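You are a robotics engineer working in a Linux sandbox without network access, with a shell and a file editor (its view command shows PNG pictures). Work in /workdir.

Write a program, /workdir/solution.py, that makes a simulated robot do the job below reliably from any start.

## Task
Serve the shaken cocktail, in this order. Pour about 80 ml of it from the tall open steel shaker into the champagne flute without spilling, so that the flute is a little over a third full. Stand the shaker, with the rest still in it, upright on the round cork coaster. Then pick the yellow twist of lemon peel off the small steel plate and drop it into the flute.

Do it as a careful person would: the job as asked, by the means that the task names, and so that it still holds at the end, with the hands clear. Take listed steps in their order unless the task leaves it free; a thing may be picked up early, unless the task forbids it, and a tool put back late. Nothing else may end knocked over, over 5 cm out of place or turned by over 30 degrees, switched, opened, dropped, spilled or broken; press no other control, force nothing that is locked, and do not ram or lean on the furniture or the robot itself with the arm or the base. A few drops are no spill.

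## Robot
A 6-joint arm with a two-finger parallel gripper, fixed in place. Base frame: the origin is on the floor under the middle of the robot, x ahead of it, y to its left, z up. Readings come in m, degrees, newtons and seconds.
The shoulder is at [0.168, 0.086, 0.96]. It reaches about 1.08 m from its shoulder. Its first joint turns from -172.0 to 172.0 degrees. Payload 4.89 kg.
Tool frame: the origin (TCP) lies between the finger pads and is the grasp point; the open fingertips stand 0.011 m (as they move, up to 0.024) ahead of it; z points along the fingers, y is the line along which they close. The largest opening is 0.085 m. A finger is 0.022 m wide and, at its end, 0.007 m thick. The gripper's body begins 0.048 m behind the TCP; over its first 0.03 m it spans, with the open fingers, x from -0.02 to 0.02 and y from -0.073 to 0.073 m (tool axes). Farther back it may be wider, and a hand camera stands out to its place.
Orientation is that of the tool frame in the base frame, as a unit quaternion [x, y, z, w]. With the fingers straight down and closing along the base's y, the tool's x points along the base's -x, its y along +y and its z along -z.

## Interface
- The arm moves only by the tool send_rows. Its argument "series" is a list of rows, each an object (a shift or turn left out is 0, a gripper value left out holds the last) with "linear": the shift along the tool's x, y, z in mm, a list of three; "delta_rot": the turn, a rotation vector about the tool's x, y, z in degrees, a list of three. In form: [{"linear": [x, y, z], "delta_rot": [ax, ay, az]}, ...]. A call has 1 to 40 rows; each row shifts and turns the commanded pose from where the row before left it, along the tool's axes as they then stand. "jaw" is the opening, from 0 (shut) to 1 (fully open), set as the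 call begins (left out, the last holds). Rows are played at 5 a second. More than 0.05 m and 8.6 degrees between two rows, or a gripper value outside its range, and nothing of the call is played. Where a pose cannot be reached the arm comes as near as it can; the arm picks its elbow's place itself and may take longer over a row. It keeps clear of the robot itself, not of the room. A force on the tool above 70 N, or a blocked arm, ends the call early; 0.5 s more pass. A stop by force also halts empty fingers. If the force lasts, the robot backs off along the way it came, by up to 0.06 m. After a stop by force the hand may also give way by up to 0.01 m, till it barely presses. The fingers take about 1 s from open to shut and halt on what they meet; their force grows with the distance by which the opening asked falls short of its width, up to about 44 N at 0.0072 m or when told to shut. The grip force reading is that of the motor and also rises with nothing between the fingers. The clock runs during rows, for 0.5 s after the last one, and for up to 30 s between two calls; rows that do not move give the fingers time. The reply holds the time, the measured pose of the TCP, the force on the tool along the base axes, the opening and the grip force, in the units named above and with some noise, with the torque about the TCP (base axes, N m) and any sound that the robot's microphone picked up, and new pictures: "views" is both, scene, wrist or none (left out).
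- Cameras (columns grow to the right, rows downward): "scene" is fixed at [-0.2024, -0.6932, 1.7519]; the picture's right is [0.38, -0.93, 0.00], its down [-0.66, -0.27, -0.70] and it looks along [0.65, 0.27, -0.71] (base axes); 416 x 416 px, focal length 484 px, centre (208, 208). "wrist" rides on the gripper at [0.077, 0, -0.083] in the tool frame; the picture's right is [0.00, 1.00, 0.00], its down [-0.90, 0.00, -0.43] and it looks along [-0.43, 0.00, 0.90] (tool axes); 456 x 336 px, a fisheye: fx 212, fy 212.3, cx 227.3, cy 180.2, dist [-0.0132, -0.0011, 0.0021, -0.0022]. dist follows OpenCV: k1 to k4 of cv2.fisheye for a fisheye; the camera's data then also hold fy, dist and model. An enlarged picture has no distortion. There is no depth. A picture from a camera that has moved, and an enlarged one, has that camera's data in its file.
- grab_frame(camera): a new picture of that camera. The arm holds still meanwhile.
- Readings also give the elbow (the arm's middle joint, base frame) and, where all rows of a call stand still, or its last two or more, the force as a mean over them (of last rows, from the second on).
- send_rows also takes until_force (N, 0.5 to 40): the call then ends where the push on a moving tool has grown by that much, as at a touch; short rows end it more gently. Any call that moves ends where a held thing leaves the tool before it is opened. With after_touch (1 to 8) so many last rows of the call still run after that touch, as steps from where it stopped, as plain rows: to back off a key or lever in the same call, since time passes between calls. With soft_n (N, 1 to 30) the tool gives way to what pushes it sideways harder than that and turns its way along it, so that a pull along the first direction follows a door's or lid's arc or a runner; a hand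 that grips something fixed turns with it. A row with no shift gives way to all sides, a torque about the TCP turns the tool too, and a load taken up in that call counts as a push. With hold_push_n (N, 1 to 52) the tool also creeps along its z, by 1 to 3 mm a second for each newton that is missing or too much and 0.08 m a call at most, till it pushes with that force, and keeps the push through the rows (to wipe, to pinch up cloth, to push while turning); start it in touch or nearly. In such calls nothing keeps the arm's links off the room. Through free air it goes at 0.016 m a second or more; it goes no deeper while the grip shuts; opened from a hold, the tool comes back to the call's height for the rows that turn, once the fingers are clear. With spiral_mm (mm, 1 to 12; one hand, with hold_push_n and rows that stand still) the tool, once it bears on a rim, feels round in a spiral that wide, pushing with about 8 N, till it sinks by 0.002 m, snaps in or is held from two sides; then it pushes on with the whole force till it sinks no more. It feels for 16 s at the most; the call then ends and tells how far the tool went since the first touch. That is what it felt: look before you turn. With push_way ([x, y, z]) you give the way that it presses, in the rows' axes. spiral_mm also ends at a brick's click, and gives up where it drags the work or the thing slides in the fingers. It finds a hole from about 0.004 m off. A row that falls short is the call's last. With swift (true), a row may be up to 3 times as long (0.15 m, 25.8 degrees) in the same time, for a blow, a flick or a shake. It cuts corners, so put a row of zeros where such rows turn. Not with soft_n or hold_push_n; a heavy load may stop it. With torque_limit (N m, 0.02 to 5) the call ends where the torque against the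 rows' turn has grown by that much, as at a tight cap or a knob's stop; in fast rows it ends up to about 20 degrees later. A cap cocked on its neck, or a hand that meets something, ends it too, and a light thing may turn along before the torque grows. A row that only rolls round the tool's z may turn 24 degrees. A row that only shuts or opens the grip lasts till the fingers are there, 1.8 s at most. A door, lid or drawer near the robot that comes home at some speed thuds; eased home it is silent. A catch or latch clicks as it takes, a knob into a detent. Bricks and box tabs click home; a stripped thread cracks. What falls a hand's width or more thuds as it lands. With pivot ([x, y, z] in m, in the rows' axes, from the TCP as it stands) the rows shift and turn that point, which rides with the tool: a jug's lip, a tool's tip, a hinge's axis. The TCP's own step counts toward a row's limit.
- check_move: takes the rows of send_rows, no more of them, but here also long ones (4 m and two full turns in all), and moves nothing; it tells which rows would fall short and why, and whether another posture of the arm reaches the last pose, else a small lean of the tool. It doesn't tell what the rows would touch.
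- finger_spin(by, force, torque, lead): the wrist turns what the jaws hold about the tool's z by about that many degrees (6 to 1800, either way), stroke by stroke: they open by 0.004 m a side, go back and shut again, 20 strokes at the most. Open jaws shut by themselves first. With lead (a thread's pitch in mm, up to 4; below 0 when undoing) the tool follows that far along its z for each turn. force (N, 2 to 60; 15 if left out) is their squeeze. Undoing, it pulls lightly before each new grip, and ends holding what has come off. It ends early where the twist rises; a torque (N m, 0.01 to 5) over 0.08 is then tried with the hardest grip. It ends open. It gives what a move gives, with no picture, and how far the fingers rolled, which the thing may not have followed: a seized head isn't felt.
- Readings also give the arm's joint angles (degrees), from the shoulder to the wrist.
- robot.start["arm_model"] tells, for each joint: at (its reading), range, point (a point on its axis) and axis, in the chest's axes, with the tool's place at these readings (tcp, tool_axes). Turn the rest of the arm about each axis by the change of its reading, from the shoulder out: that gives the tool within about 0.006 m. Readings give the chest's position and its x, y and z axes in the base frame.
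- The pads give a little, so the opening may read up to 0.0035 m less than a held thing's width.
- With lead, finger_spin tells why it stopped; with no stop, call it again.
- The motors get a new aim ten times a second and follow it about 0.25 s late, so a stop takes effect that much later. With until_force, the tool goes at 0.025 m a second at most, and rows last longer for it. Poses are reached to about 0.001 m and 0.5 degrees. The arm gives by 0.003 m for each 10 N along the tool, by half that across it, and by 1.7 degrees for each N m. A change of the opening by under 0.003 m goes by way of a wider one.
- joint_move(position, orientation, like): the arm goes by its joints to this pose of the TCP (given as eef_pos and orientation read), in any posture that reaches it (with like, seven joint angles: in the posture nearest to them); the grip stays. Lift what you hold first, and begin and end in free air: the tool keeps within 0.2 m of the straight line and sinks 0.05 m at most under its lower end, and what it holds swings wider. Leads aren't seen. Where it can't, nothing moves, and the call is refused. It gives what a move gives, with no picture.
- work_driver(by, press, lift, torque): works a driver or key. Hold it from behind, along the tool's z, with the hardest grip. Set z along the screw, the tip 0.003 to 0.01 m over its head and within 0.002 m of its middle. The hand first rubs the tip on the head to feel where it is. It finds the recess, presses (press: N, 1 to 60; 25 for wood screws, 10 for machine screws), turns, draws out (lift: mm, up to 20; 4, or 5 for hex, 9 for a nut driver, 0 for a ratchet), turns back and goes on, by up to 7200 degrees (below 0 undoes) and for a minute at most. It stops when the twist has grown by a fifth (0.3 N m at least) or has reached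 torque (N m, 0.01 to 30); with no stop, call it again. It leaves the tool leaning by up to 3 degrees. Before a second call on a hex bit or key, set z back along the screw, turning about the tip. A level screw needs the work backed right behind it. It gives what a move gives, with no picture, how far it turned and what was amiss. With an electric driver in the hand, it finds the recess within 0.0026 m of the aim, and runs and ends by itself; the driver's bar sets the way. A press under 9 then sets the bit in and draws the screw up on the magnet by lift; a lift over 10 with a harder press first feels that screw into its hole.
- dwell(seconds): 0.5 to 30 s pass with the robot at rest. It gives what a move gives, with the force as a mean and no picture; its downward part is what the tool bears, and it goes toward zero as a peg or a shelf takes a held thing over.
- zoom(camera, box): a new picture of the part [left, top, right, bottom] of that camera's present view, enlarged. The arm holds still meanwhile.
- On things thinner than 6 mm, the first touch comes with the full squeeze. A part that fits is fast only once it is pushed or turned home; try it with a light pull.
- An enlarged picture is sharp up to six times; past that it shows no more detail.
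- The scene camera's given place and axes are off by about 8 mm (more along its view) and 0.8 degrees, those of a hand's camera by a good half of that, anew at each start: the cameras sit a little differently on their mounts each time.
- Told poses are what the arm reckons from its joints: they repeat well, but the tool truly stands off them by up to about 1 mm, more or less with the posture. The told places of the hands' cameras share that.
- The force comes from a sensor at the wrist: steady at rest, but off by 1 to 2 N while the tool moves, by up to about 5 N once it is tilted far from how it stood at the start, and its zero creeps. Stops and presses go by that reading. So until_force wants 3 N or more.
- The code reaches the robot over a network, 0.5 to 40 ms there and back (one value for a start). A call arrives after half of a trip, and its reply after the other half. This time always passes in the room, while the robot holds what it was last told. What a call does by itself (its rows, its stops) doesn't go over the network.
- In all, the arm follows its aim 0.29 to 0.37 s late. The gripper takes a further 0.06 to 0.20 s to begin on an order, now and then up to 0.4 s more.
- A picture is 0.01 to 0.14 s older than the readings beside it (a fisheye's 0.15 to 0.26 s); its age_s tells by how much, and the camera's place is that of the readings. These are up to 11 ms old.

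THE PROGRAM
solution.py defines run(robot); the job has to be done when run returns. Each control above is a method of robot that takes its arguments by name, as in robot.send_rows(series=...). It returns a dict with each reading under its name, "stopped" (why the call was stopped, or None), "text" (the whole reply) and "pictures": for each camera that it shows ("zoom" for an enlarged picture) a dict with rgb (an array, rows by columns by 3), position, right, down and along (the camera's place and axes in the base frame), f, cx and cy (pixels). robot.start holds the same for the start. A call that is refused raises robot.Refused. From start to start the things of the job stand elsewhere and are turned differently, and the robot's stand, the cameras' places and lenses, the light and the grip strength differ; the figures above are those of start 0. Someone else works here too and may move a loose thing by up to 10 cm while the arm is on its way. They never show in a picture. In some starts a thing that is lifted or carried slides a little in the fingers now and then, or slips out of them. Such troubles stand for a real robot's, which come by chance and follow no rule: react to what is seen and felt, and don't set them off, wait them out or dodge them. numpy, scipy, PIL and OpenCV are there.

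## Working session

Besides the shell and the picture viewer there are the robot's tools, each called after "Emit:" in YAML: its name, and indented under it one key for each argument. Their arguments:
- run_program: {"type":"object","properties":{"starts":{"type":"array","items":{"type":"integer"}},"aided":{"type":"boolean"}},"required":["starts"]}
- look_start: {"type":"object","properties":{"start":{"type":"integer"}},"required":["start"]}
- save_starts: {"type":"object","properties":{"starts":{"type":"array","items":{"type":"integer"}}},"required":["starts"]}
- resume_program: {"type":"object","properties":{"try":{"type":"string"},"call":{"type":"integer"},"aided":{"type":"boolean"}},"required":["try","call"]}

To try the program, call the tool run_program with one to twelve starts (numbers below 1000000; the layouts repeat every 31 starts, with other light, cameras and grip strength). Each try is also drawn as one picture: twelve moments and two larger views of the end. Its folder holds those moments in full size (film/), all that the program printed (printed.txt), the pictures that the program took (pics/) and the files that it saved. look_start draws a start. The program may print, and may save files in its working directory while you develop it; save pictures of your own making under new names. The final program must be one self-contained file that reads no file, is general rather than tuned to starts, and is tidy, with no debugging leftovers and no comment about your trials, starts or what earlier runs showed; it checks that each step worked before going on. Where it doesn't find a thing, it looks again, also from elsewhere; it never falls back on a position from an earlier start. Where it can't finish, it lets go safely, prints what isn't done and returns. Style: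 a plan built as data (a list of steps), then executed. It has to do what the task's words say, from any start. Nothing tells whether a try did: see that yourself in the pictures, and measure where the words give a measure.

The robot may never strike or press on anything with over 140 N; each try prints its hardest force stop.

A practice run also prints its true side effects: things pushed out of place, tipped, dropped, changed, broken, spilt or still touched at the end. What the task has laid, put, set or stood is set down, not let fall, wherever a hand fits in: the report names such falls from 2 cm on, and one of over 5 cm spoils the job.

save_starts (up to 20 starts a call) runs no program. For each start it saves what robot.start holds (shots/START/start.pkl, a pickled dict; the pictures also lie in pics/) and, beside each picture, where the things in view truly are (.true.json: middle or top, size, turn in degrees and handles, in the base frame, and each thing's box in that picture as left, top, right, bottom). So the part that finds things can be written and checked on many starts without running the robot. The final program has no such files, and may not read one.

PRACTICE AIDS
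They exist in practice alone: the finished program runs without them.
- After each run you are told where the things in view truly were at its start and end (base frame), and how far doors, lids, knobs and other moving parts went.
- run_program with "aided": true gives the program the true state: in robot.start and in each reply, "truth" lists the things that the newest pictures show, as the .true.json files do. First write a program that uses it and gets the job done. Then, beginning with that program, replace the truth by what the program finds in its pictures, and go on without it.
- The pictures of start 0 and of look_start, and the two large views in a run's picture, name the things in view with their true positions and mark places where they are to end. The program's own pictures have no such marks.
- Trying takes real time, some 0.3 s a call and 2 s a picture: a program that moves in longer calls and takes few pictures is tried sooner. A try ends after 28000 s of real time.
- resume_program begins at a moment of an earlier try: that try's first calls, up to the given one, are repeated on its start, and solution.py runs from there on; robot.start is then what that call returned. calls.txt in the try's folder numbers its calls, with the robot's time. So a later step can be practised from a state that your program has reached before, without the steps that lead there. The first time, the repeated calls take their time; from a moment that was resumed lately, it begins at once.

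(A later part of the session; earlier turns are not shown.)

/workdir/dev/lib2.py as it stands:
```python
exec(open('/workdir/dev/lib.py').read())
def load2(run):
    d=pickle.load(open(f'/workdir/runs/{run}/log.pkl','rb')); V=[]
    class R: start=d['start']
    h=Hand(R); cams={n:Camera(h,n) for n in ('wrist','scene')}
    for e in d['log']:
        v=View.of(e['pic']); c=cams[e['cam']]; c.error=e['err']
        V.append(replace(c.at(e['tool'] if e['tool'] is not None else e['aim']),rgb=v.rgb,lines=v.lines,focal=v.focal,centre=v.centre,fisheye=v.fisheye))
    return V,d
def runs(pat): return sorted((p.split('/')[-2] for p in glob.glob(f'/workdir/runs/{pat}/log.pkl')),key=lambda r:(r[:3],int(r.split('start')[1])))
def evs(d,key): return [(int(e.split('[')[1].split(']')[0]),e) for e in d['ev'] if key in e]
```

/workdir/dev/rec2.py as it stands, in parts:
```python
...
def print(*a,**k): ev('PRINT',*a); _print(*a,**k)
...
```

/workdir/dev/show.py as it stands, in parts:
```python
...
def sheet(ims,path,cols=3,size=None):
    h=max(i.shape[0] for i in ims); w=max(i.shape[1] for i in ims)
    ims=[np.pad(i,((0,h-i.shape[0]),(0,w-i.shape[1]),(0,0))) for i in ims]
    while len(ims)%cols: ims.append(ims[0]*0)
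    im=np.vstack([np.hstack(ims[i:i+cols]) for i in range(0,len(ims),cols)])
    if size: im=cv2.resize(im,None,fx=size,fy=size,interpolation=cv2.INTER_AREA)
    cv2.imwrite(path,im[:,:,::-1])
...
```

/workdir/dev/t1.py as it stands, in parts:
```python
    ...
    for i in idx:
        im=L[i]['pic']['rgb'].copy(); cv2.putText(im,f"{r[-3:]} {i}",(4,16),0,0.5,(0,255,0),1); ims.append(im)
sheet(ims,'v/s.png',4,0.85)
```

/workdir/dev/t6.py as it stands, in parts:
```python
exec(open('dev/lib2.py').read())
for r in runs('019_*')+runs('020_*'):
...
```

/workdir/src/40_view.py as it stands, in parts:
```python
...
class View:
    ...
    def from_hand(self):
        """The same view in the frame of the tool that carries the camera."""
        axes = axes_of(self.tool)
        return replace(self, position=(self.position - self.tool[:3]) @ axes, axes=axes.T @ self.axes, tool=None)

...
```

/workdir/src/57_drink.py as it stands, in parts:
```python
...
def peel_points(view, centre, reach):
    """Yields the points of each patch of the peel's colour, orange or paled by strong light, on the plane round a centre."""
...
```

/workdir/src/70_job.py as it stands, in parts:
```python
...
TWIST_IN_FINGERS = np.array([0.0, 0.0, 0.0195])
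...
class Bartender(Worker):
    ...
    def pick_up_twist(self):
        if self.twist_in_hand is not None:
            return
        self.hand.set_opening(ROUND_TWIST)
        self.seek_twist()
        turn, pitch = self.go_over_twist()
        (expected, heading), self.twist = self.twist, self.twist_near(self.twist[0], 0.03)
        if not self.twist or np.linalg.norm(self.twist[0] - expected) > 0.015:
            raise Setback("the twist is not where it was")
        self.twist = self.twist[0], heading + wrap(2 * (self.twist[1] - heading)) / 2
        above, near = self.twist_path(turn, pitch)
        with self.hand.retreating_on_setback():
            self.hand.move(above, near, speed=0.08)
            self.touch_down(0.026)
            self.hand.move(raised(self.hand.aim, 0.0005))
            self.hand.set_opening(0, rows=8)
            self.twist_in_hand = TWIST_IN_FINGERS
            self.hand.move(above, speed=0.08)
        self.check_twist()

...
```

```bash
cd /workdir; cat src/10_geometry.py src/20_arm.py src/30_hand.py
```

```text
"""Serve a shaken cocktail: pour it into the flute, stand the shaker on the coaster, add the twist.

Lengths are in metres and angles in degrees. A pose of the hand is an array
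(x, y, z, heading, pitch, roll): the fingers point along the heading, `pitch` below the
horizontal, with the camera on their upper side.
"""
import itertools
from contextlib import contextmanager, suppress
from dataclasses import dataclass, replace
from functools import partial

import cv2
import numpy as np
from scipy import ndimage, optimize
from scipy.spatial.transform import Rotation

UP = np.array([0.0, 0.0, 1.0])


class Setback(Exception):
    """A step did not work out; it may be tried again."""


# ---------------------------------------------------------------- geometry

def dot(a, b):
    return (a * b).sum(-1)


def unit(v):
    return v / np.linalg.norm(v, axis=-1, keepdims=True)


def level_way(heading):
    """The horizontal unit vector of a heading."""
    a = np.radians(heading)
    return np.stack([np.cos(a), np.sin(a), np.zeros_like(a)], -1)


def wrap(angle):
    return (angle + 180.0) % 360.0 - 180.0


LEVEL_HAND = np.array([[0.0, 0.0, 1.0], [0.0, -1.0, 0.0], [1.0, 0.0, 0.0]])


def axes_of(pose):
    """The tool's axes (as columns) for one pose or an array of them."""
    pose = np.asarray(pose, float)
    turn = Rotation.from_euler("ZXY", pose.reshape(-1, 6)[:, [3, 5, 4]], degrees=True)
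    return (turn.as_matrix() @ LEVEL_HAND).reshape(pose.shape[:-1] + (3, 3))


def pose_of(position, axes):
    heading, roll, pitch = Rotation.from_matrix(axes @ LEVEL_HAND).as_euler("ZXY", degrees=True)
    return np.array([*position, heading, pitch, roll])


def pose_placing(point, target, heading, pitch, roll=0.0):
    """The pose that brings a point given in the tool's frame to a target in the room."""
    heading, pitch, roll = np.broadcast_arrays(heading, pitch, roll)
    pose = np.stack([0 * heading] * 3 + [heading, pitch, roll], -1).astype(float)
    pose[..., :3] = target - np.einsum("...ij,...j->...i", axes_of(pose), point)
    return pose


def shifted(pose, shift):
    moved = np.array(pose, float)
    moved[..., :3] += shift
    return moved


def raised(pose, height):
    return shifted(pose, np.multiply.outer(height, UP))


def between(corners, count):
    """Poses along the straight legs between corner poses, `count` to a leg."""
    corners = np.asarray(corners, float)
    t = np.arange(count)[:, None] / count
    legs = corners[..., :-1, None, :] + t * np.diff(corners, axis=-2)[..., None, :]
    return np.concatenate([legs.reshape(corners.shape[:-2] + (-1, 6)), corners[..., -1:, :]], -2)


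# ---------------------------------------------------------------- the arm's shape

UPPER_ARM, FOREARM, SIDE_OFFSET, WRIST_OFFSET, HAND_LENGTH = 0.425, 0.392, 0.134, 0.1, 0.242
JOINT_RANGE = np.array([[-165, 165], [-90, 107], [18, 158], [-60, 267], [18, 146], [-170, 170]])
LINK_BALLS = (6, 3, 10, 4, 4, 6)                  # upper arm, elbow, forearm and the three links of the wrist
LINK_RADII = np.repeat([0.056, 0.062, 0.044, 0.045, 0.045, 0.043], LINK_BALLS)
LINK_BERTH = np.repeat([0.025, 0.035, 0.015, 0.015, 0.01, 0.0], LINK_BALLS)       # kept from things in addition
HAND_BALLS = np.array(
    [[0.080, 0, -0.097, 0.024], [0.055, 0, -0.115, 0.015]]
    + [[0, side * y, z, radius] for side in (-1, 1) for y, z, radius in
       [(0.052, -0.065, 0.023), (0.055, -0.040, 0.019), (0.052, -0.018, 0.015), (0.047, 0.002, 0.013)]]
    + [[0, 0, 0.008, 0.015]])
NO_LOAD = np.zeros((0, 4))
NEAR_BASE, FAR_FROM_BASE = 0.30, 0.47
CLUTTER = ((0.12, 0.16, 0.27, 0.36), (-0.06, 0.11, 0.14, 0.34))           # height allowed for, by distance from known places
MAST = [(-0.145, -0.172, 0.037, -1.0), (-0.116, -0.205, 0.12, 0.52)]      # x, y, radius, lower end; from the base


def wrist_offset(swing, pointing):
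    """The arm's outward and leftward directions, and the direction of the link across its wrist."""
    out, left = level_way(swing), level_way(swing + 90)
    return out, left, unit(dot(pointing, out)[..., None] * UP - pointing[..., 2:] * out)


def stance_of(base, pose):
    """Poses as (swing of the arm, reach and height of the forearm's end, heading off the arm, pitch, roll)."""
    pointing = axes_of(pose)[..., 2]
    wrist = pose[..., :3] - HAND_LENGTH * pointing - base
    span = np.maximum(np.hypot(wrist[..., 0], wrist[..., 1]), SIDE_OFFSET)
    swing = np.degrees(np.arctan2(wrist[..., 1], wrist[..., 0]) - np.arcsin(SIDE_OFFSET / span))
    out, _, offset = wrist_offset(swing, pointing)
    knuckle = wrist - WRIST_OFFSET * offset
    return np.stack([swing, dot(knuckle, out), knuckle[..., 2], (pose[..., 3] - swing) % 360,
                     pose[..., 4], pose[..., 5]], -1)


def pose_from(base, stance):
    pose = stance.copy()
    pose[..., 3] += stance[..., 0]
    pointing = axes_of(pose)[..., 2]
    out, left, offset = wrist_offset(stance[..., 0], pointing)
    pose[..., :3] = (base + stance[..., 1:2] * out + stance[..., 2:3] * UP + SIDE_OFFSET * left
                     + WRIST_OFFSET * offset + HAND_LENGTH * pointing)
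    return pose


def posture(base, pose):
    """Joint angles for poses, elbow up, and the centres of the balls that cover the arm's links."""
    axes = axes_of(pose)
    x, z = axes[..., 0], axes[..., 2]
    swing, far, high = np.moveaxis(stance_of(base, pose)[..., :3], -1, 0)
    out, left, offset = wrist_offset(swing, z)
    wrist = pose[..., :3] - HAND_LENGTH * z - base
    lean = np.arctan2(offset[..., 2], dot(offset, out))
    bend = np.arccos(np.clip((far ** 2 + high ** 2 - UPPER_ARM ** 2 - FOREARM ** 2) / (2 * UPPER_ARM * FOREARM), -1, 1))
    lift = np.arctan2(far, high) - np.arctan2(FOREARM * np.sin(bend), UPPER_ARM + FOREARM * np.cos(bend))
    joints = np.degrees(np.stack([
        np.radians(swing), lift, bend, lean + lift + bend, np.arccos(np.clip(dot(z, left), -1, 1)),
        np.arctan2(dot(x, np.cross(offset, z)), -dot(x, offset))], -1))
    elbow = UPPER_ARM * (np.sin(lift)[..., None] * out + np.cos(lift)[..., None] * UP)
    knuckle = far[..., None] * out + high[..., None] * UP
    links = [(0.4 * elbow + 0.138 * left, elbow + 0.138 * left), (elbow + 0.165 * left, elbow + 0.015 * left),
             (elbow + 0.007 * left, knuckle + 0.007 * left), (knuckle - 0.015 * left, knuckle + 0.127 * left),
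             (wrist - 0.115 * offset, wrist), (wrist - 0.02 * z, wrist + 0.15 * z)]
    centres = [a + t * (b - a) for (a, b), count in zip(links, LINK_BALLS) for t in np.linspace(0, 1, count)]
    return joints, base + np.stack(centres, -2)


def cylinder_gap(x, y, beyond_end, radius):
    return np.hypot(np.maximum(np.hypot(x, y) - radius, 0), np.maximum(beyond_end, 0))


@dataclass
class Room:
    """What the arm keeps clear of: the counter, upright cylinders (x, y, radius, top) and what may stand round about."""
    base: np.ndarray
    surface: float
    cylinders: list
    known_places: list
    lowest: float = 0.0                           # over the surface, anywhere

    def margins(self, poses, load=NO_LOAD):
        """For each pose: the gap to the room, and the slack to the robot's own limits and body."""
        poses = np.asarray(poses, float)
        joints, centres = posture(self.base, poses)
        balls = np.vstack([HAND_BALLS, load])
        hand = poses[..., None, :3] + balls[:, :3] @ np.swapaxes(axes_of(poses), -1, -2)
        own = np.linalg.norm(hand[..., :, None, :] - centres[..., None, 2:19:2, :], axis=-1)
        own = (own - balls[:, 3, None] - LINK_RADII[2:19:2]).min((-1, -2)) - 0.003
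        centres, radii = np.concatenate([centres, hand], -2), np.concatenate([LINK_RADII, balls[:, 3]])
        local = centres - self.base
        travel_left = np.minimum(joints - JOINT_RANGE[:, 0], JOINT_RANGE[:, 1] - joints).min(-1)
        slack = np.minimum(own, 0.002 * travel_left)
        slack[..., 1:][np.abs(np.diff(joints, axis=-2)).max(-1) > 90] = -1.0
        x, y, z = np.moveaxis(centres, -1, 0)
        reach = np.hypot(local[..., 0], local[..., 1])
        floor = np.where(reach > NEAR_BASE, self.lowest, -1.0)
        if self.known_places:
            away = np.min([np.hypot(x - place[0], y - place[1]) for place in self.known_places], 0)
            floor = np.maximum(floor, np.where(reach > FAR_FROM_BASE, np.interp(away + radii / 2, *CLUTTER), -1.0))
        gap = z - self.surface - floor
        for cx, cy, radius, top in self.cylinders:
            gap = np.minimum(gap, cylinder_gap(x - cx, y - cy, z - top, radius))
        gap[..., :len(LINK_BERTH)] -= LINK_BERTH
        for cx, cy, radius, end in MAST:
            gap = np.minimum(gap, cylinder_gap(local[..., 0] - cx, local[..., 1] - cy, end - local[..., 2], radius))
        return (gap - radii).min(-1), slack

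    def clearance(self, paths, load=NO_LOAD):
        """The smallest gap along each path of poses; -1 where the arm cannot follow it."""
        gap, slack = self.margins(paths, load)
        return np.where(slack > 0, gap, -1.0).min(-1)

    def route(self, start, goal, load, random):
        """The poses of a short way with room to spare from start to goal, or None."""
        count = 100
        end_gaps, end_slacks = self.margins([[start], [goal]], load)
        best, lowest = None, np.inf
        for spread in (0.0, 0.5, 1.0, 1.0, 1.5, 1.5):
            corners = np.tile(np.array([start, start, start, goal, goal], float), (count, 1, 1))
            ceiling = max(start[2], goal[2]) + random.uniform(-0.05, 0.2, count)
            for i in (1, 3):
                corners[:, i, 2] = np.maximum(corners[:, i, 2], ceiling * (random.random(count) < 0.7))
                corners[:, i, :3] += spread * random.normal(0, 0.02, (count, 3))
            stances = stance_of(self.base, corners)
            stances[:, 1, 0] += spread * random.normal(0, 12, count) * (random.random(count) < 0.3)
            stances[:, 2] = (stances[:, 1] + stances[:, 3]) / 2
            stances[:, 2, :4] += spread * random.normal(0, [8, 0.07, 0.06, 20], (count, 4))
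            if not len(load):
                stances[:, 2, 4] += (90 - stances[:, 2, 4]) * random.uniform(0, 1.5 * min(spread, 1), count)
            stances[:, 1:4, 1] = np.minimum(stances[:, 1:4, 1], np.sqrt(np.maximum(0.8 ** 2 - stances[:, 1:4, 2] ** 2, 0)))
            poses = pose_from(self.base, between(stances, 14))
            gaps, slacks = self.margins(poses, load)
            steps = np.linalg.norm(np.diff(poses, axis=1, prepend=poses[:, :1]) * [1, 1, 1, 0.003, 0.003, 0.003], axis=-1)
            gone = np.cumsum(steps, axis=1)
            eased = 0.1 * np.maximum(np.stack([gone, gone[:, -1:] - gone], -1) - 0.05, 0) - 0.003
            fine = ((gaps >= np.minimum((end_gaps[:, 0] + eased).min(-1), 0.015))
                    & (slacks >= np.minimum((end_slacks[:, 0] + eased).min(-1), 0.0))).all(1)
            cost = np.where(fine, (steps * (1 + 60 * np.exp(-gaps / 0.015))).sum(1), np.inf)
            if cost.min() < lowest:
                best, lowest, gap = poses[cost.argmin()], cost.min(), gaps[cost.argmin()].min()
            if best is not None and gap > min(0.04, end_gaps.min() - 0.005):
                break
        return best


# ---------------------------------------------------------------- moving the hand

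FULL_OPENING = 0.085
ROWS_PER_CALL = 40


class Hand:
    """Sends moves to the robot and keeps the commanded pose and the latest readings."""

    def __init__(self, robot):
        self.robot = robot
        self.reading = robot.start
        self.aim = self.measured()
        self.at_rest = True
        self.trail = []                           # where its moves began
        self.random = np.random.default_rng(0)

    def measured(self):
        return pose_of(self.reading["eef_pos"], Rotation.from_quat(self.reading["orientation"]).as_matrix())

    def rows_through(self, poses):
        poses = np.vstack([self.aim, poses])
        axes = axes_of(poses)
        shifts = np.einsum("nji,nj->ni", axes[:-1], np.diff(poses[:, :3], axis=0)) * 1000
        turns = Rotation.from_matrix(np.swapaxes(axes[:-1], 1, 2) @ axes[1:]).as_rotvec(degrees=True)
        return [{"linear": s.tolist(), "delta_rot": t.tolist()} for s, t in zip(shifts, turns)]

    def play(self, poses, **options):
        """Goes through the poses, one to a row; gives the reason if the robot stopped early."""
        for first in range(0, len(poses), ROWS_PER_CALL):
            part = poses[first:first + ROWS_PER_CALL]
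            self.reading = self.robot.send_rows(series=self.rows_through(part), **options)
            self.aim, self.at_rest = np.array(part[-1]), False
            if self.reading["stopped"]:
                self.aim = self.measured()
                return self.reading["stopped"]
        return None

    def wait(self, seconds=0.8):
        self.reading, self.at_rest = self.robot.dwell(seconds=seconds), True

    def move(self, *corners, speed=0.2, turn_rate=35.0):
        """Goes smoothly along straight legs through the corner poses."""
        self.trail.append(self.aim)
        corners = np.vstack([self.aim, *corners])
        corners[:, 3] = np.unwrap(corners[:, 3], period=360)
        legs = np.diff(corners, axis=0)
        seconds = np.maximum(np.linalg.norm(legs[:, :3], axis=1) / speed, np.linalg.norm(legs[:, 3:], axis=1) / turn_rate)
        clock = np.concatenate([[0], np.cumsum(seconds + 1e-6)])
        count = int(np.ceil(5 * clock[-1])) + 3
        pace = np.minimum(np.minimum(np.arange(1, count + 1), np.arange(count, 0, -1)), 4)
        times = np.cumsum(pace) / pace.sum() * clock[-1]
        poses = np.column_stack([np.interp(times, clock, column) for column in corners.T])
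        stopped = self.play(np.vstack([poses, poses[-1]]))
        if stopped:
            raise Setback(stopped)
        if np.linalg.norm(self.measured()[:3] - self.aim[:3]) > 0.01:
            self.aim = self.measured()
            raise Setback("the arm fell short of its pose")

    @contextmanager
    def retreating_on_setback(self):
        """Brings the hand back the way it came if what follows goes wrong."""
        self.trail = [self.aim]
        try:
            yield
        except Setback:
            self.move(self.trail[::-1], speed=0.08)
            raise

    def can_follow(self, poses):
        """Asks the robot whether it reaches all of a way."""
        kept = np.unique(np.linspace(0, len(poses) - 1, ROWS_PER_CALL).round().astype(int))
        return "fall short" not in self.robot.check_move(series=self.rows_through(poses[kept]))["text"]

    def find_way(self, room, goal, load=NO_LOAD, then=()):
        """A free way to the goal from which the arm can also go on through the poses `then`, or None."""
        for _ in range(2):
            way = room.route(self.aim, goal, load, self.random)
            if way is None or self.can_follow(np.vstack([way[1:], *then])):
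                return way
        return None

    def travel(self, room, goals, load=NO_LOAD, **pace):
        """Goes to the first of the goals that has a free way."""
        for goal in goals[:12]:
            way = self.find_way(room, goal, load)
            if way is not None:
                return self.move(way[1:], **pace)
        raise Setback("no free way for the arm")

    def set_opening(self, width, rows=6):
        self.play([self.aim] * rows, jaw=float(np.clip(width / FULL_OPENING, 0, 1)))
        return self.reading["opening"]
```

```bash
cd /workdir; cat src/50_shapes.py src/55_chart.py src/60_grip.py
```

```text
# ---------------------------------------------------------------- round things in pictures

@dataclass(frozen=True)
class Shape:
    """An upright round thing by the lines that it shows, each given by (radius, height) in millimetres."""
    name: str
    radius: float
    height: float
    rims: tuple                                   # whole rings
    wall: tuple = ()                              # its outline; of the first point's ring the near side shows
    clear: float = 0.3                            # the match from which on it counts as seen

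    @property
    def middle(self):
        return self.height / 2 * UP

    @property
    def cylinders(self):
        """Radius and top of a few cylinders that together hold the thing."""
        corners = [(r / 1000 + 0.001, h / 1000) for r, h in self.rims + self.wall]
        return [(r, h + 0.005) for r, h in corners if not any(a > r - 0.001 and b > h for a, b in corners)]

    def outline(self, foot, eye, count):
        """Points and tangents of the lines that the thing shows to an eye, and which of them are seen."""
        toward = eye - foot
        span = np.hypot(toward[..., 0], toward[..., 1])[..., None]
        facing = np.arctan2(toward[..., 1], toward[..., 0])[..., None]
        parts = []
        for r, h in np.array(self.rims) / 1000:
            angle = 0 * facing + np.linspace(0, 2 * np.pi, count, endpoint=False)
            parts.append((r, h, angle, np.ones(angle.shape, bool), None))
        if self.wall:
            wall = np.array(self.wall) / 1000
            length = np.concatenate([[0], np.cumsum(np.linalg.norm(np.diff(wall, axis=0), axis=1))])
            marks = np.linspace(0, length[-1], count // 2 + 1)
            r, h = (np.interp(marks, length, column) for column in wall.T)
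            r, h, slope = (r[1:] + r[:-1]) / 2, (h[1:] + h[:-1]) / 2, np.diff(r) / np.diff(h)
            cosine = (r + slope * (toward[..., 2:] - h)) / (span + 1e-6)
            for side in (-1, 1):
                parts.append((r, h, facing + side * np.arccos(np.clip(cosine, -1, 1)), np.abs(cosine) < 1, slope))
            angle = facing + np.linspace(-1.1, 1.1, count // 3)
            parts.append((*wall[0], angle, np.broadcast_to(cosine[..., :1] < 0.8, angle.shape), None))
        points, tangents = [], []
        for r, h, angle, _, slope in parts:
            cos, sin, zero = np.cos(angle), np.sin(angle), np.zeros_like(angle)
            points.append(foot[..., None, :] + np.stack([r * cos, r * sin, zero + h], -1))
            tangents.append(np.stack([-sin, cos, zero], -1) if slope is None else
                            unit(np.cross(np.stack([cos, sin, zero - slope], -1), points[-1] - eye)))
        return np.concatenate(points, -2), np.concatenate(tangents, -2), np.concatenate([p[3] for p in parts], -1)


SHAKER = Shape("shaker", 0.047, 0.176, ((46.6, 175), (42, 170)), ((33.5, 3), (32, 25), (38.7, 140)), 0.32)
FLUTE = Shape("flute", 0.027, 0.143, ((20.8, 142.5),), ((23.5, 14), (26, 28), (26.5, 50), (24, 90), (21, 142)), 0.24)
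COASTER = Shape("coaster", 0.05, 0.006, ((50.2, 3),), clear=0.5)
PLATE = Shape("plate", 0.062, 0.012, ((61, 10.5), (45.5, 2)), clear=0.42)
BOTTLE = Shape("bottle", 0.046, 0.232, ((17.5, 227),), ((45.5, 12), (45.5, 156), (34, 178)), 0.3)
JIGGER = Shape("jigger", 0.026, 0.076, ((26.2, 76),), ((24, 0), (9, 33), (26, 76)), 0.35)


def line_samples(view, points, tangents):
    """Pixels of points on lines, and what the line map holds where such a line runs."""
    pixels = view.project(points)
    way = unit(view.project(points + 0.001 * tangents) - pixels + 1e-9)
    return pixels, np.stack([way[..., 1] ** 2 - way[..., 0] ** 2, -2 * way[..., 0] * way[..., 1]], -1)


def line_match(look, points, tangents):
    """How well the views of a look show each set of lines, up to about 1."""
    found = shown = 0
    for view in look:
        pixels, expected = line_samples(view, points, tangents)
        lines = sample(view.lines, pixels)
        found, shown = found + dot(lines[..., :2], expected).mean(-1), shown + lines[..., 2].mean(-1)
    return found / np.maximum(shown, 0.7)


def ring_match(view, centres, radii, count):
    """How well a view shows level rings round each of the centres."""
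    angles = np.linspace(0, 360, count, endpoint=False)
    return line_match([view], centres[:, None] + np.reshape(radii, (-1, 1, 1)) * level_way(angles), level_way(angles + 90))


def square(reach, step):
    """Evenly spaced offsets from -reach to reach."""
    return np.linspace(-reach, reach, 2 * int(np.ceil(reach / step)) + 1)


def grid(centre, marks):
    return centre + np.stack(np.meshgrid(marks, marks, [0.0], indexing="ij"), -1)[:, :, 0]


def around(points, reaches, steps):
    """The points of a box grid round each of the points."""
    offsets = np.array(list(itertools.product(*map(square, reaches, steps))))
    return (np.atleast_2d(points)[:, None] + offsets).reshape(-1, len(steps))


def match_map(look, shape, centre, marks, count=24):
    """How well the views of a look show the shape, up to about 1, for a square of foot points round a centre.

    The outline is worked out on a coarse grid and interpolated in between.
    """
    knots = square(marks[-1], 0.02)
    blend = np.maximum(1 - np.abs(marks[:, None] - knots) / (knots[1] - knots[0]), 0).astype(np.float32)
    found, shown = np.zeros((2, len(marks), len(marks)), np.float32)
    for view in look:
        points, tangents, seen = shape.outline(grid(centre, knots), view.position, count)
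        pixels, expected = line_samples(view, points, tangents)
        in_view = ndimage.binary_dilation(view.inside(pixels, -30).any(-1))
        if not in_view.any():
            continue
        rows, columns = (slice(used[0], used[-1] + 1) for used in (np.flatnonzero(blend @ in_view.any(axis)) for axis in (1, 0)))
        weight = (seen / np.maximum(seen.sum(-1, keepdims=True), 1))[..., None]
        fields = np.concatenate([pixels, expected * weight, weight], -1).transpose(2, 3, 0, 1)
        for field in np.ascontiguousarray(fields, np.float32):
            column, row, first, second, share = blend[rows] @ field @ blend[columns].T
            lines = cv2.remap(view.lines, column, row, cv2.INTER_LINEAR)
            found[rows, columns] += lines[..., 0] * first + lines[..., 1] * second
            shown[rows, columns] += lines[..., 2] * share
    return found / np.maximum(shown, 0.7)


def best_place(looks, shape, centre, reach, step=0.002, slack=0.0, votes=2, others=None, count=24):
    """The foot point near a centre that suits the looks best, and its mean match in the best `votes` of them.

    The looks may disagree by `slack`; places taken by other things are left out.
    """
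    marks = square(reach, step)
    feet = grid(centre, marks)
    width = 2 * int(round(slack / step)) + 1
    maps = [ndimage.maximum_filter(match_map(look, shape, centre, marks, count), width) for look in looks]
    score = np.sort(maps, 0)[-votes:].mean(0)
    for other, foot in (others or {}).items():
        score[np.linalg.norm((feet - foot)[..., :2], axis=-1) < 0.75 * (shape.radius + other.radius)] = -1
    top = score > score.max() - 1e-6
    return feet[top].mean(0), float(score.max())


def fit(look, shape, foot, reach):
    """The exact foot point of a thing that stands about here, and its match."""
    foot, _ = best_place([look], shape, foot, reach, 0.001)
    return best_place([look], shape, foot, 0.0015, 0.00015, count=60)


def find_fingertip(looks, side):
    """The end of an open finger's light upper face in the tool's frame: where it is, where it seems to be, and its match."""
    inner, outer, tip = side * 0.0441, side * 0.0492, np.array([0.011, side * 0.0466, 0.0084])
    lines = [([tip[0], y, z], [0, 0, 1]) for y in (inner, outer) for z in np.linspace(-0.015, 0.006, 12)]
    lines += [([tip[0], y, tip[2]], [0, 1, 0]) for y in np.linspace(inner, outer, 10)]
    points, tangents = np.array(lines).transpose(1, 0, 2)
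    shift = np.zeros(3)
    for reach, step in [(0.02, 0.0003), (0.0004, 0.00005)]:
        shifts = shift + grid(0.0, square(reach, step)).reshape(-1, 3)[:, [2, 0, 1]]
        score = np.mean([line_match([view.from_hand() for view in look], shifts[:, None] + points, tangents) for look in looks], 0)
        shift = shifts[score.argmax()]
    return tip, tip + shift, score.max()


# ---------------------------------------------------------------- where the things stand

BAR_HEIGHT = 0.92                                 # nominal; measured along with the cameras
UNCERTAINTY = np.array([0.004] * 3 + [0.006] * 3 + [0.01] * 3 + [0.014] * 3 + [0.0006])    # of both mounts and the counter
LANDMARKS = (PLATE, COASTER, JIGGER, SHAKER, BOTTLE)


class Chart:
    """The places of the things, and the errors of the cameras as found from seeing them from several sides."""

    def __init__(self, eye, scene):
        self.eye, self.scene = eye, scene
        self.surface = BAR_HEIGHT
        self.places = {}                          # shape: foot point

    def trued(self, look):
        return [view.corrected((self.scene if view.tool is None else self.eye).error) for view in look]

    def middle(self, otherwise):
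        """The middle of the things that stand together."""
        feet = np.array(list(self.places.values()) or [otherwise])
        away = np.linalg.norm(feet - np.median(feet, 0), axis=1)
        return feet[away <= max(0.4, away.min())].mean(0)

    def search(self, shape, looks, centre, reach, **options):
        """Enters a thing where the looks show it best, if they show it clearly."""
        others = {other: foot for other, foot in self.places.items() if other is not shape and {other, shape} != {SHAKER, COASTER}}
        foot, match = best_place([self.trued(look) for look in looks], shape, np.append(centre[:2], self.surface),
                                 reach, others=others, **options)
        if match > shape.clear:
            self.places[shape] = foot
        return match > shape.clear

    def sightings(self, looks, reach):
        """Yields (shape, view, pixel, point): the fingertips and the middles of the things' rims as each look shows them."""
        hand_looks = [look for look in looks if look[0].tool is not None]
        view = hand_looks[0][0]
        for side in (-1, 1):
            tip, seen, match = find_fingertip(hand_looks, side)
            if match > 0.5:
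                yield None, view, view.from_hand().project(seen), view.tool[:3] + axes_of(view.tool) @ tip
        for look, (shape, foot) in itertools.product(looks, self.places.items()):
            seen, match = fit(look, shape, foot, reach * (3 if look[0].tool is None else 1))
            rim = shape.rims[0][1] / 1000 * UP
            if match > shape.clear:
                yield shape, look[0], look[0].project(seen + rim), foot + rim

    def adjust(self, sightings):
        """Finds the errors of the cameras, the counter's height and the places with which the sightings agree."""
        def shifts_of(values):
            rise = BAR_HEIGHT + values[12] - self.surface
            return {shape: np.append(shift, rise) for shape, shift in zip(self.places, values[13:].reshape(-1, 2))}

        def misfit(values):
            rows, shifts = [values[:13] / UNCERTAINTY, values[13:] / 0.05], shifts_of(values)
            for shape, view, pixel, point in sightings:
                view = view.corrected(values[6:12] if view.tool is None else values[:6])
                spread = {None: 0.0015, BOTTLE: 0.008}.get(shape, 0.003)          # radians
                rows.append((view.project(point + shifts.get(shape, 0)) - pixel) / view.focal / spread)
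            return np.concatenate(rows)

        guess = np.concatenate([self.eye.error, self.scene.error, [self.surface - BAR_HEIGHT], np.zeros(2 * len(self.places))])
        values = optimize.least_squares(misfit, guess, loss="soft_l1", x_scale=0.001).x
        self.places = {shape: self.places[shape] + shift for shape, shift in shifts_of(values).items()}
        self.eye.error, self.scene.error, self.surface = values[:6], values[6:12], BAR_HEIGHT + values[12]

    def true_up(self, looks):
        for reach in (0.018, 0.005):
            self.adjust(list(self.sightings([self.trued(look) for look in looks], reach)))
# ---------------------------------------------------------------- the shaker in the hand

BEAD_RADIUS, BEAD_THICKNESS, BEAD_HEIGHT = 0.0458, 0.0024, 0.1748       # of the shaker's rolled rim
SHAKER_BORE, SHAKER_TAPER = 0.0302, 0.059                               # its inner radius at the foot, and how that grows
DRINK_LEVEL, LEVEL_PER_ML = 0.040, 0.0003                               # in the shaker
SIDEWAYS = np.array([0.0, 1.0, 0.0])


def axis_in_hand(upright):
    """The way that is up in the tool's frame when the hand has this pitch."""
    return level_way(upright)[..., [0, 2, 1]] * [1, 1, -1]


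def bead_match(view, grips, count):
    """How well a view in the tool's frame shows both edges of the shaker's rim, for rows (rim's middle, upright)."""
    angle = np.linspace(0, 2 * np.pi, count, endpoint=False)[:, None]
    ahead = axis_in_hand(grips[:, 3:] - 90)
    ring = grips[:, None, :3] + BEAD_RADIUS * (np.cos(angle) * ahead + np.sin(angle) * SIDEWAYS)
    tangents = np.cos(angle) * SIDEWAYS - np.sin(angle) * ahead
    across = BEAD_THICKNESS / 2 * unit(np.cross(tangents, ring - view.position))
    return np.mean([line_match([view], ring + side * across, tangents) for side in (-1, 1)], 0)


@dataclass
class Grip:
    """How the shaker sits in the hand: its rim's middle in the tool's frame, and the pitch that holds it upright."""
    rim: np.ndarray
    upright: float

    def lip(self, spin):
        """The point of the rim that lies so far to the right of straight ahead."""
        angle = np.radians(spin)[..., None]
        return self.rim + BEAD_RADIUS * (np.cos(angle) * axis_in_hand(self.upright - 90) + np.sin(angle) * SIDEWAYS)

    def at_height(self, height):
        return self.rim + (height - BEAD_HEIGHT) * axis_in_hand(self.upright)

    @property
    def height(self):
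        """How far up the shaker the fingers are."""
        return BEAD_HEIGHT - self.rim @ axis_in_hand(self.upright)

    @property
    def loose(self):
        """Whether the shaker has swung far round in the fingers, or slid out toward their tips."""
        return self.upright > 46 or self.rim @ axis_in_hand(self.upright - 90) > 0.018

    @property
    def load(self):
        return np.array([[*self.at_height(h), r] for h, r in [(0.02, 0.04), (0.065, 0.04), (0.11, 0.043), (0.16, 0.05)]])

    def drink_centre(self, view, poured):
        """The middle of the drink's surface in the tool's frame, if the shaker is about upright and that shows."""
        if abs(view.tool[4] - self.upright) > 22:
            return None
        expected = [self.upright, DRINK_LEVEL - LEVEL_PER_ML * poured, 0]
        upright, height, aside = around(expected, (15, 0.003, 0.002), (0.25, 0.0015, 0.001)).T
        centres = self.rim + (height - BEAD_HEIGHT)[:, None] * axis_in_hand(upright) + aside[:, None] * SIDEWAYS
        score = ring_match(view, view.tool[:3] + centres @ axes_of(view.tool).T, SHAKER_BORE + SHAKER_TAPER * height, 36)
        return centres[score.argmax()] if score.max() > 0.25 else None

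    def seen_in(self, view, poured):
        """The grip that a picture of the hand camera shows, or None; the shaker may have sunk far since this one."""
        for sunk, tipped in [(0.0, 0), (0.03, 6), (0.055, 6)]:
            grip, match = Grip(self.at_height(BEAD_HEIGHT - sunk), self.upright - tipped).refined(view, poured)
            if match > 0.33:
                return grip
        return None

    def refined(self, view, poured):
        """The grip near this one that suits a picture best, and its match.

        Seen from straight above the rim tells little of the lean, so the drink deep inside is used too.
        """
        def merit(grips, scores):
            if drink is None:
                return scores - 0.003 * np.abs(grips[:, 3] - self.upright)
            lean = np.degrees(np.arctan2(drink[2] - grips[:, 2], grips[:, 0] - drink[0]))
            return scores - ((grips[:, 3] - lean) / 10) ** 2

        local = view.from_hand()
        grips = around([self.rim[0], 0, self.rim[2], self.upright + 3], (0.018, 0, 0.018, 15), (0.0008, 1, 0.0008, 2.5))
        scores = bead_match(local, grips, 36)
        drink = Grip(grips[scores.argmax(), :3], grips[scores.argmax(), 3]).drink_centre(view, poured)
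        for kept, reaches, steps, count in [(12, (0.0006, 0.0006, 0.0006, 1.5), (0.0003, 0.0006, 0.0003, 0.5), 72),
                                            (6, (0.0002, 0.0003, 0.0002, 0.5), (0.0001, 0.0003, 0.0001, 0.25), 120)]:
            grips = around(grips[np.argsort(-merit(grips, scores))[:kept]], reaches, steps)
            scores = bead_match(local, grips, count)
        best = merit(grips, scores).argmax()
        return Grip(grips[best, :3], grips[best, 3]), scores[best]
```

```bash
cd /workdir; cat > dev/ct.py <<'E'
exec(open('dev/lib2.py').read())
ims=[]
for r in runs(sys.argv[1]):
    V,d=load2(r)
    for i,e in evs(d,'check_twist'):
        v=V[i]; op=d['log'][i]['opening']
        P=list(peel_points(v.from_hand(),TWIST_IN_FINGERS,0.04))
        print(r,i,e.split()[1][:4],op,[(np.round(1e3*p[:,0].min(),1),np.round(1e3*p[:,0].max(),1),np.round(1e3*p[:,1].min(),1),np.round(1e3*p[:,1].max(),1)) for p in P].__repr__().replace('np.float64',''))
        im=v.rgb.copy(); cv2.putText(im,f"{r[-3:]} {i}",(4,30),0,1,(0,255,0),2); ims.append(im)
sheet(ims,'v/s.png',7,0.42)
E
OMP_NUM_THREADS=1 python dev/ct.py '029_*'
```

```text
029_start138 41 pick 0.0239 [((2.5), (20.0), (-10.5), (9.5)), ((5.5), (17.0), (25.0), (33.0))]
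029_start138 43 drop 0.0239 [((-1.0), (35.0), (-9.0), (14.5))]
029_start139 41 pick 0.0245 [((4.5), (20.0), (-8.0), (10.5))]
029_start139 43 drop 0.0241 [((-15.0), (36.0), (-14.0), (13.5))]
029_start139 49 drop 0.0061 [((-23.0), (24.5), (21.0), (39.5)), ((0.5), (9.0), (-22.5), (1.5))]
029_start139 51 drop 0.0032 [((-7.5), (33.5), (-23.5), (10.5))]
029_start139 59 drop 0.0245 [((-16.0), (-4.5), (-11.5), (9.0)), ((3.0), (18.5), (-8.5), (10.0))]
029_start139 61 drop 0.0241 [((-15.5), (35.5), (-14.0), (11.0))]
029_start140 63 pick 0.0236 [((3.5), (20.0), (-9.0), (8.5))]
029_start140 65 drop 0.0236 [((-13.5), (34.5), (-11.0), (10.5))]
029_start141 41 pick 0.0239 [((3.0), (19.5), (-8.0), (9.0))]
029_start141 43 drop 0.0239 [((-15.0), (35.0), (-9.0), (12.5))]
029_start142 41 pick 0.0239 [((2.5), (19.5), (-8.5), (9.0))]
029_start142 43 drop 0.0236 [((0.0), (36.0), (-10.5), (10.5))]
029_start143 47 pick 0.0237 [((5.0), (22.0), (-9.5), (9.5))]
029_start143 49 drop 0.008 [((-11.0), (36.0), (-11.5), (9.0))]
029_start144 41 pick 0.0236 [((4.0), (20.0), (-8.5), (9.0))]
029_start144 43 drop 0.024 [((-4.5), (34.0), (-9.0), (11.5))]
029_start145 41 pick 0.024 [((-17.0), (-5.5), (-9.0), (10.5)), ((7.0), (20.0), (-10.5), (7.0))]
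029_start145 43 drop 0.024 [((-16.5), (23.5), (-13.0), (10.0))]
029_start146 41 pick 0.024 [((3.0), (18.5), (-7.5), (9.5))]
029_start146 43 drop 0.024 [((-1.0), (21.0), (-8.5), (11.0))]
029_start147 41 pick 0.0239 [((3.5), (19.5), (-8.0), (9.5))]
029_start147 43 drop 0.0239 [((-14.5), (24.0), (-10.5), (11.0))]
029_start148 47 pick 0.024 [((4.0), (19.0), (-7.0), (9.5))]
029_start148 49 drop 0.024 [((-1.0), (23.5), (-10.0), (10.5))]
029_start149 43 pick 0.0236 [((3.0), (19.0), (-8.5), (9.0))]
029_start149 45 drop 0.0236 [((-1.0), (36.5), (-11.5), (10.0))]
```

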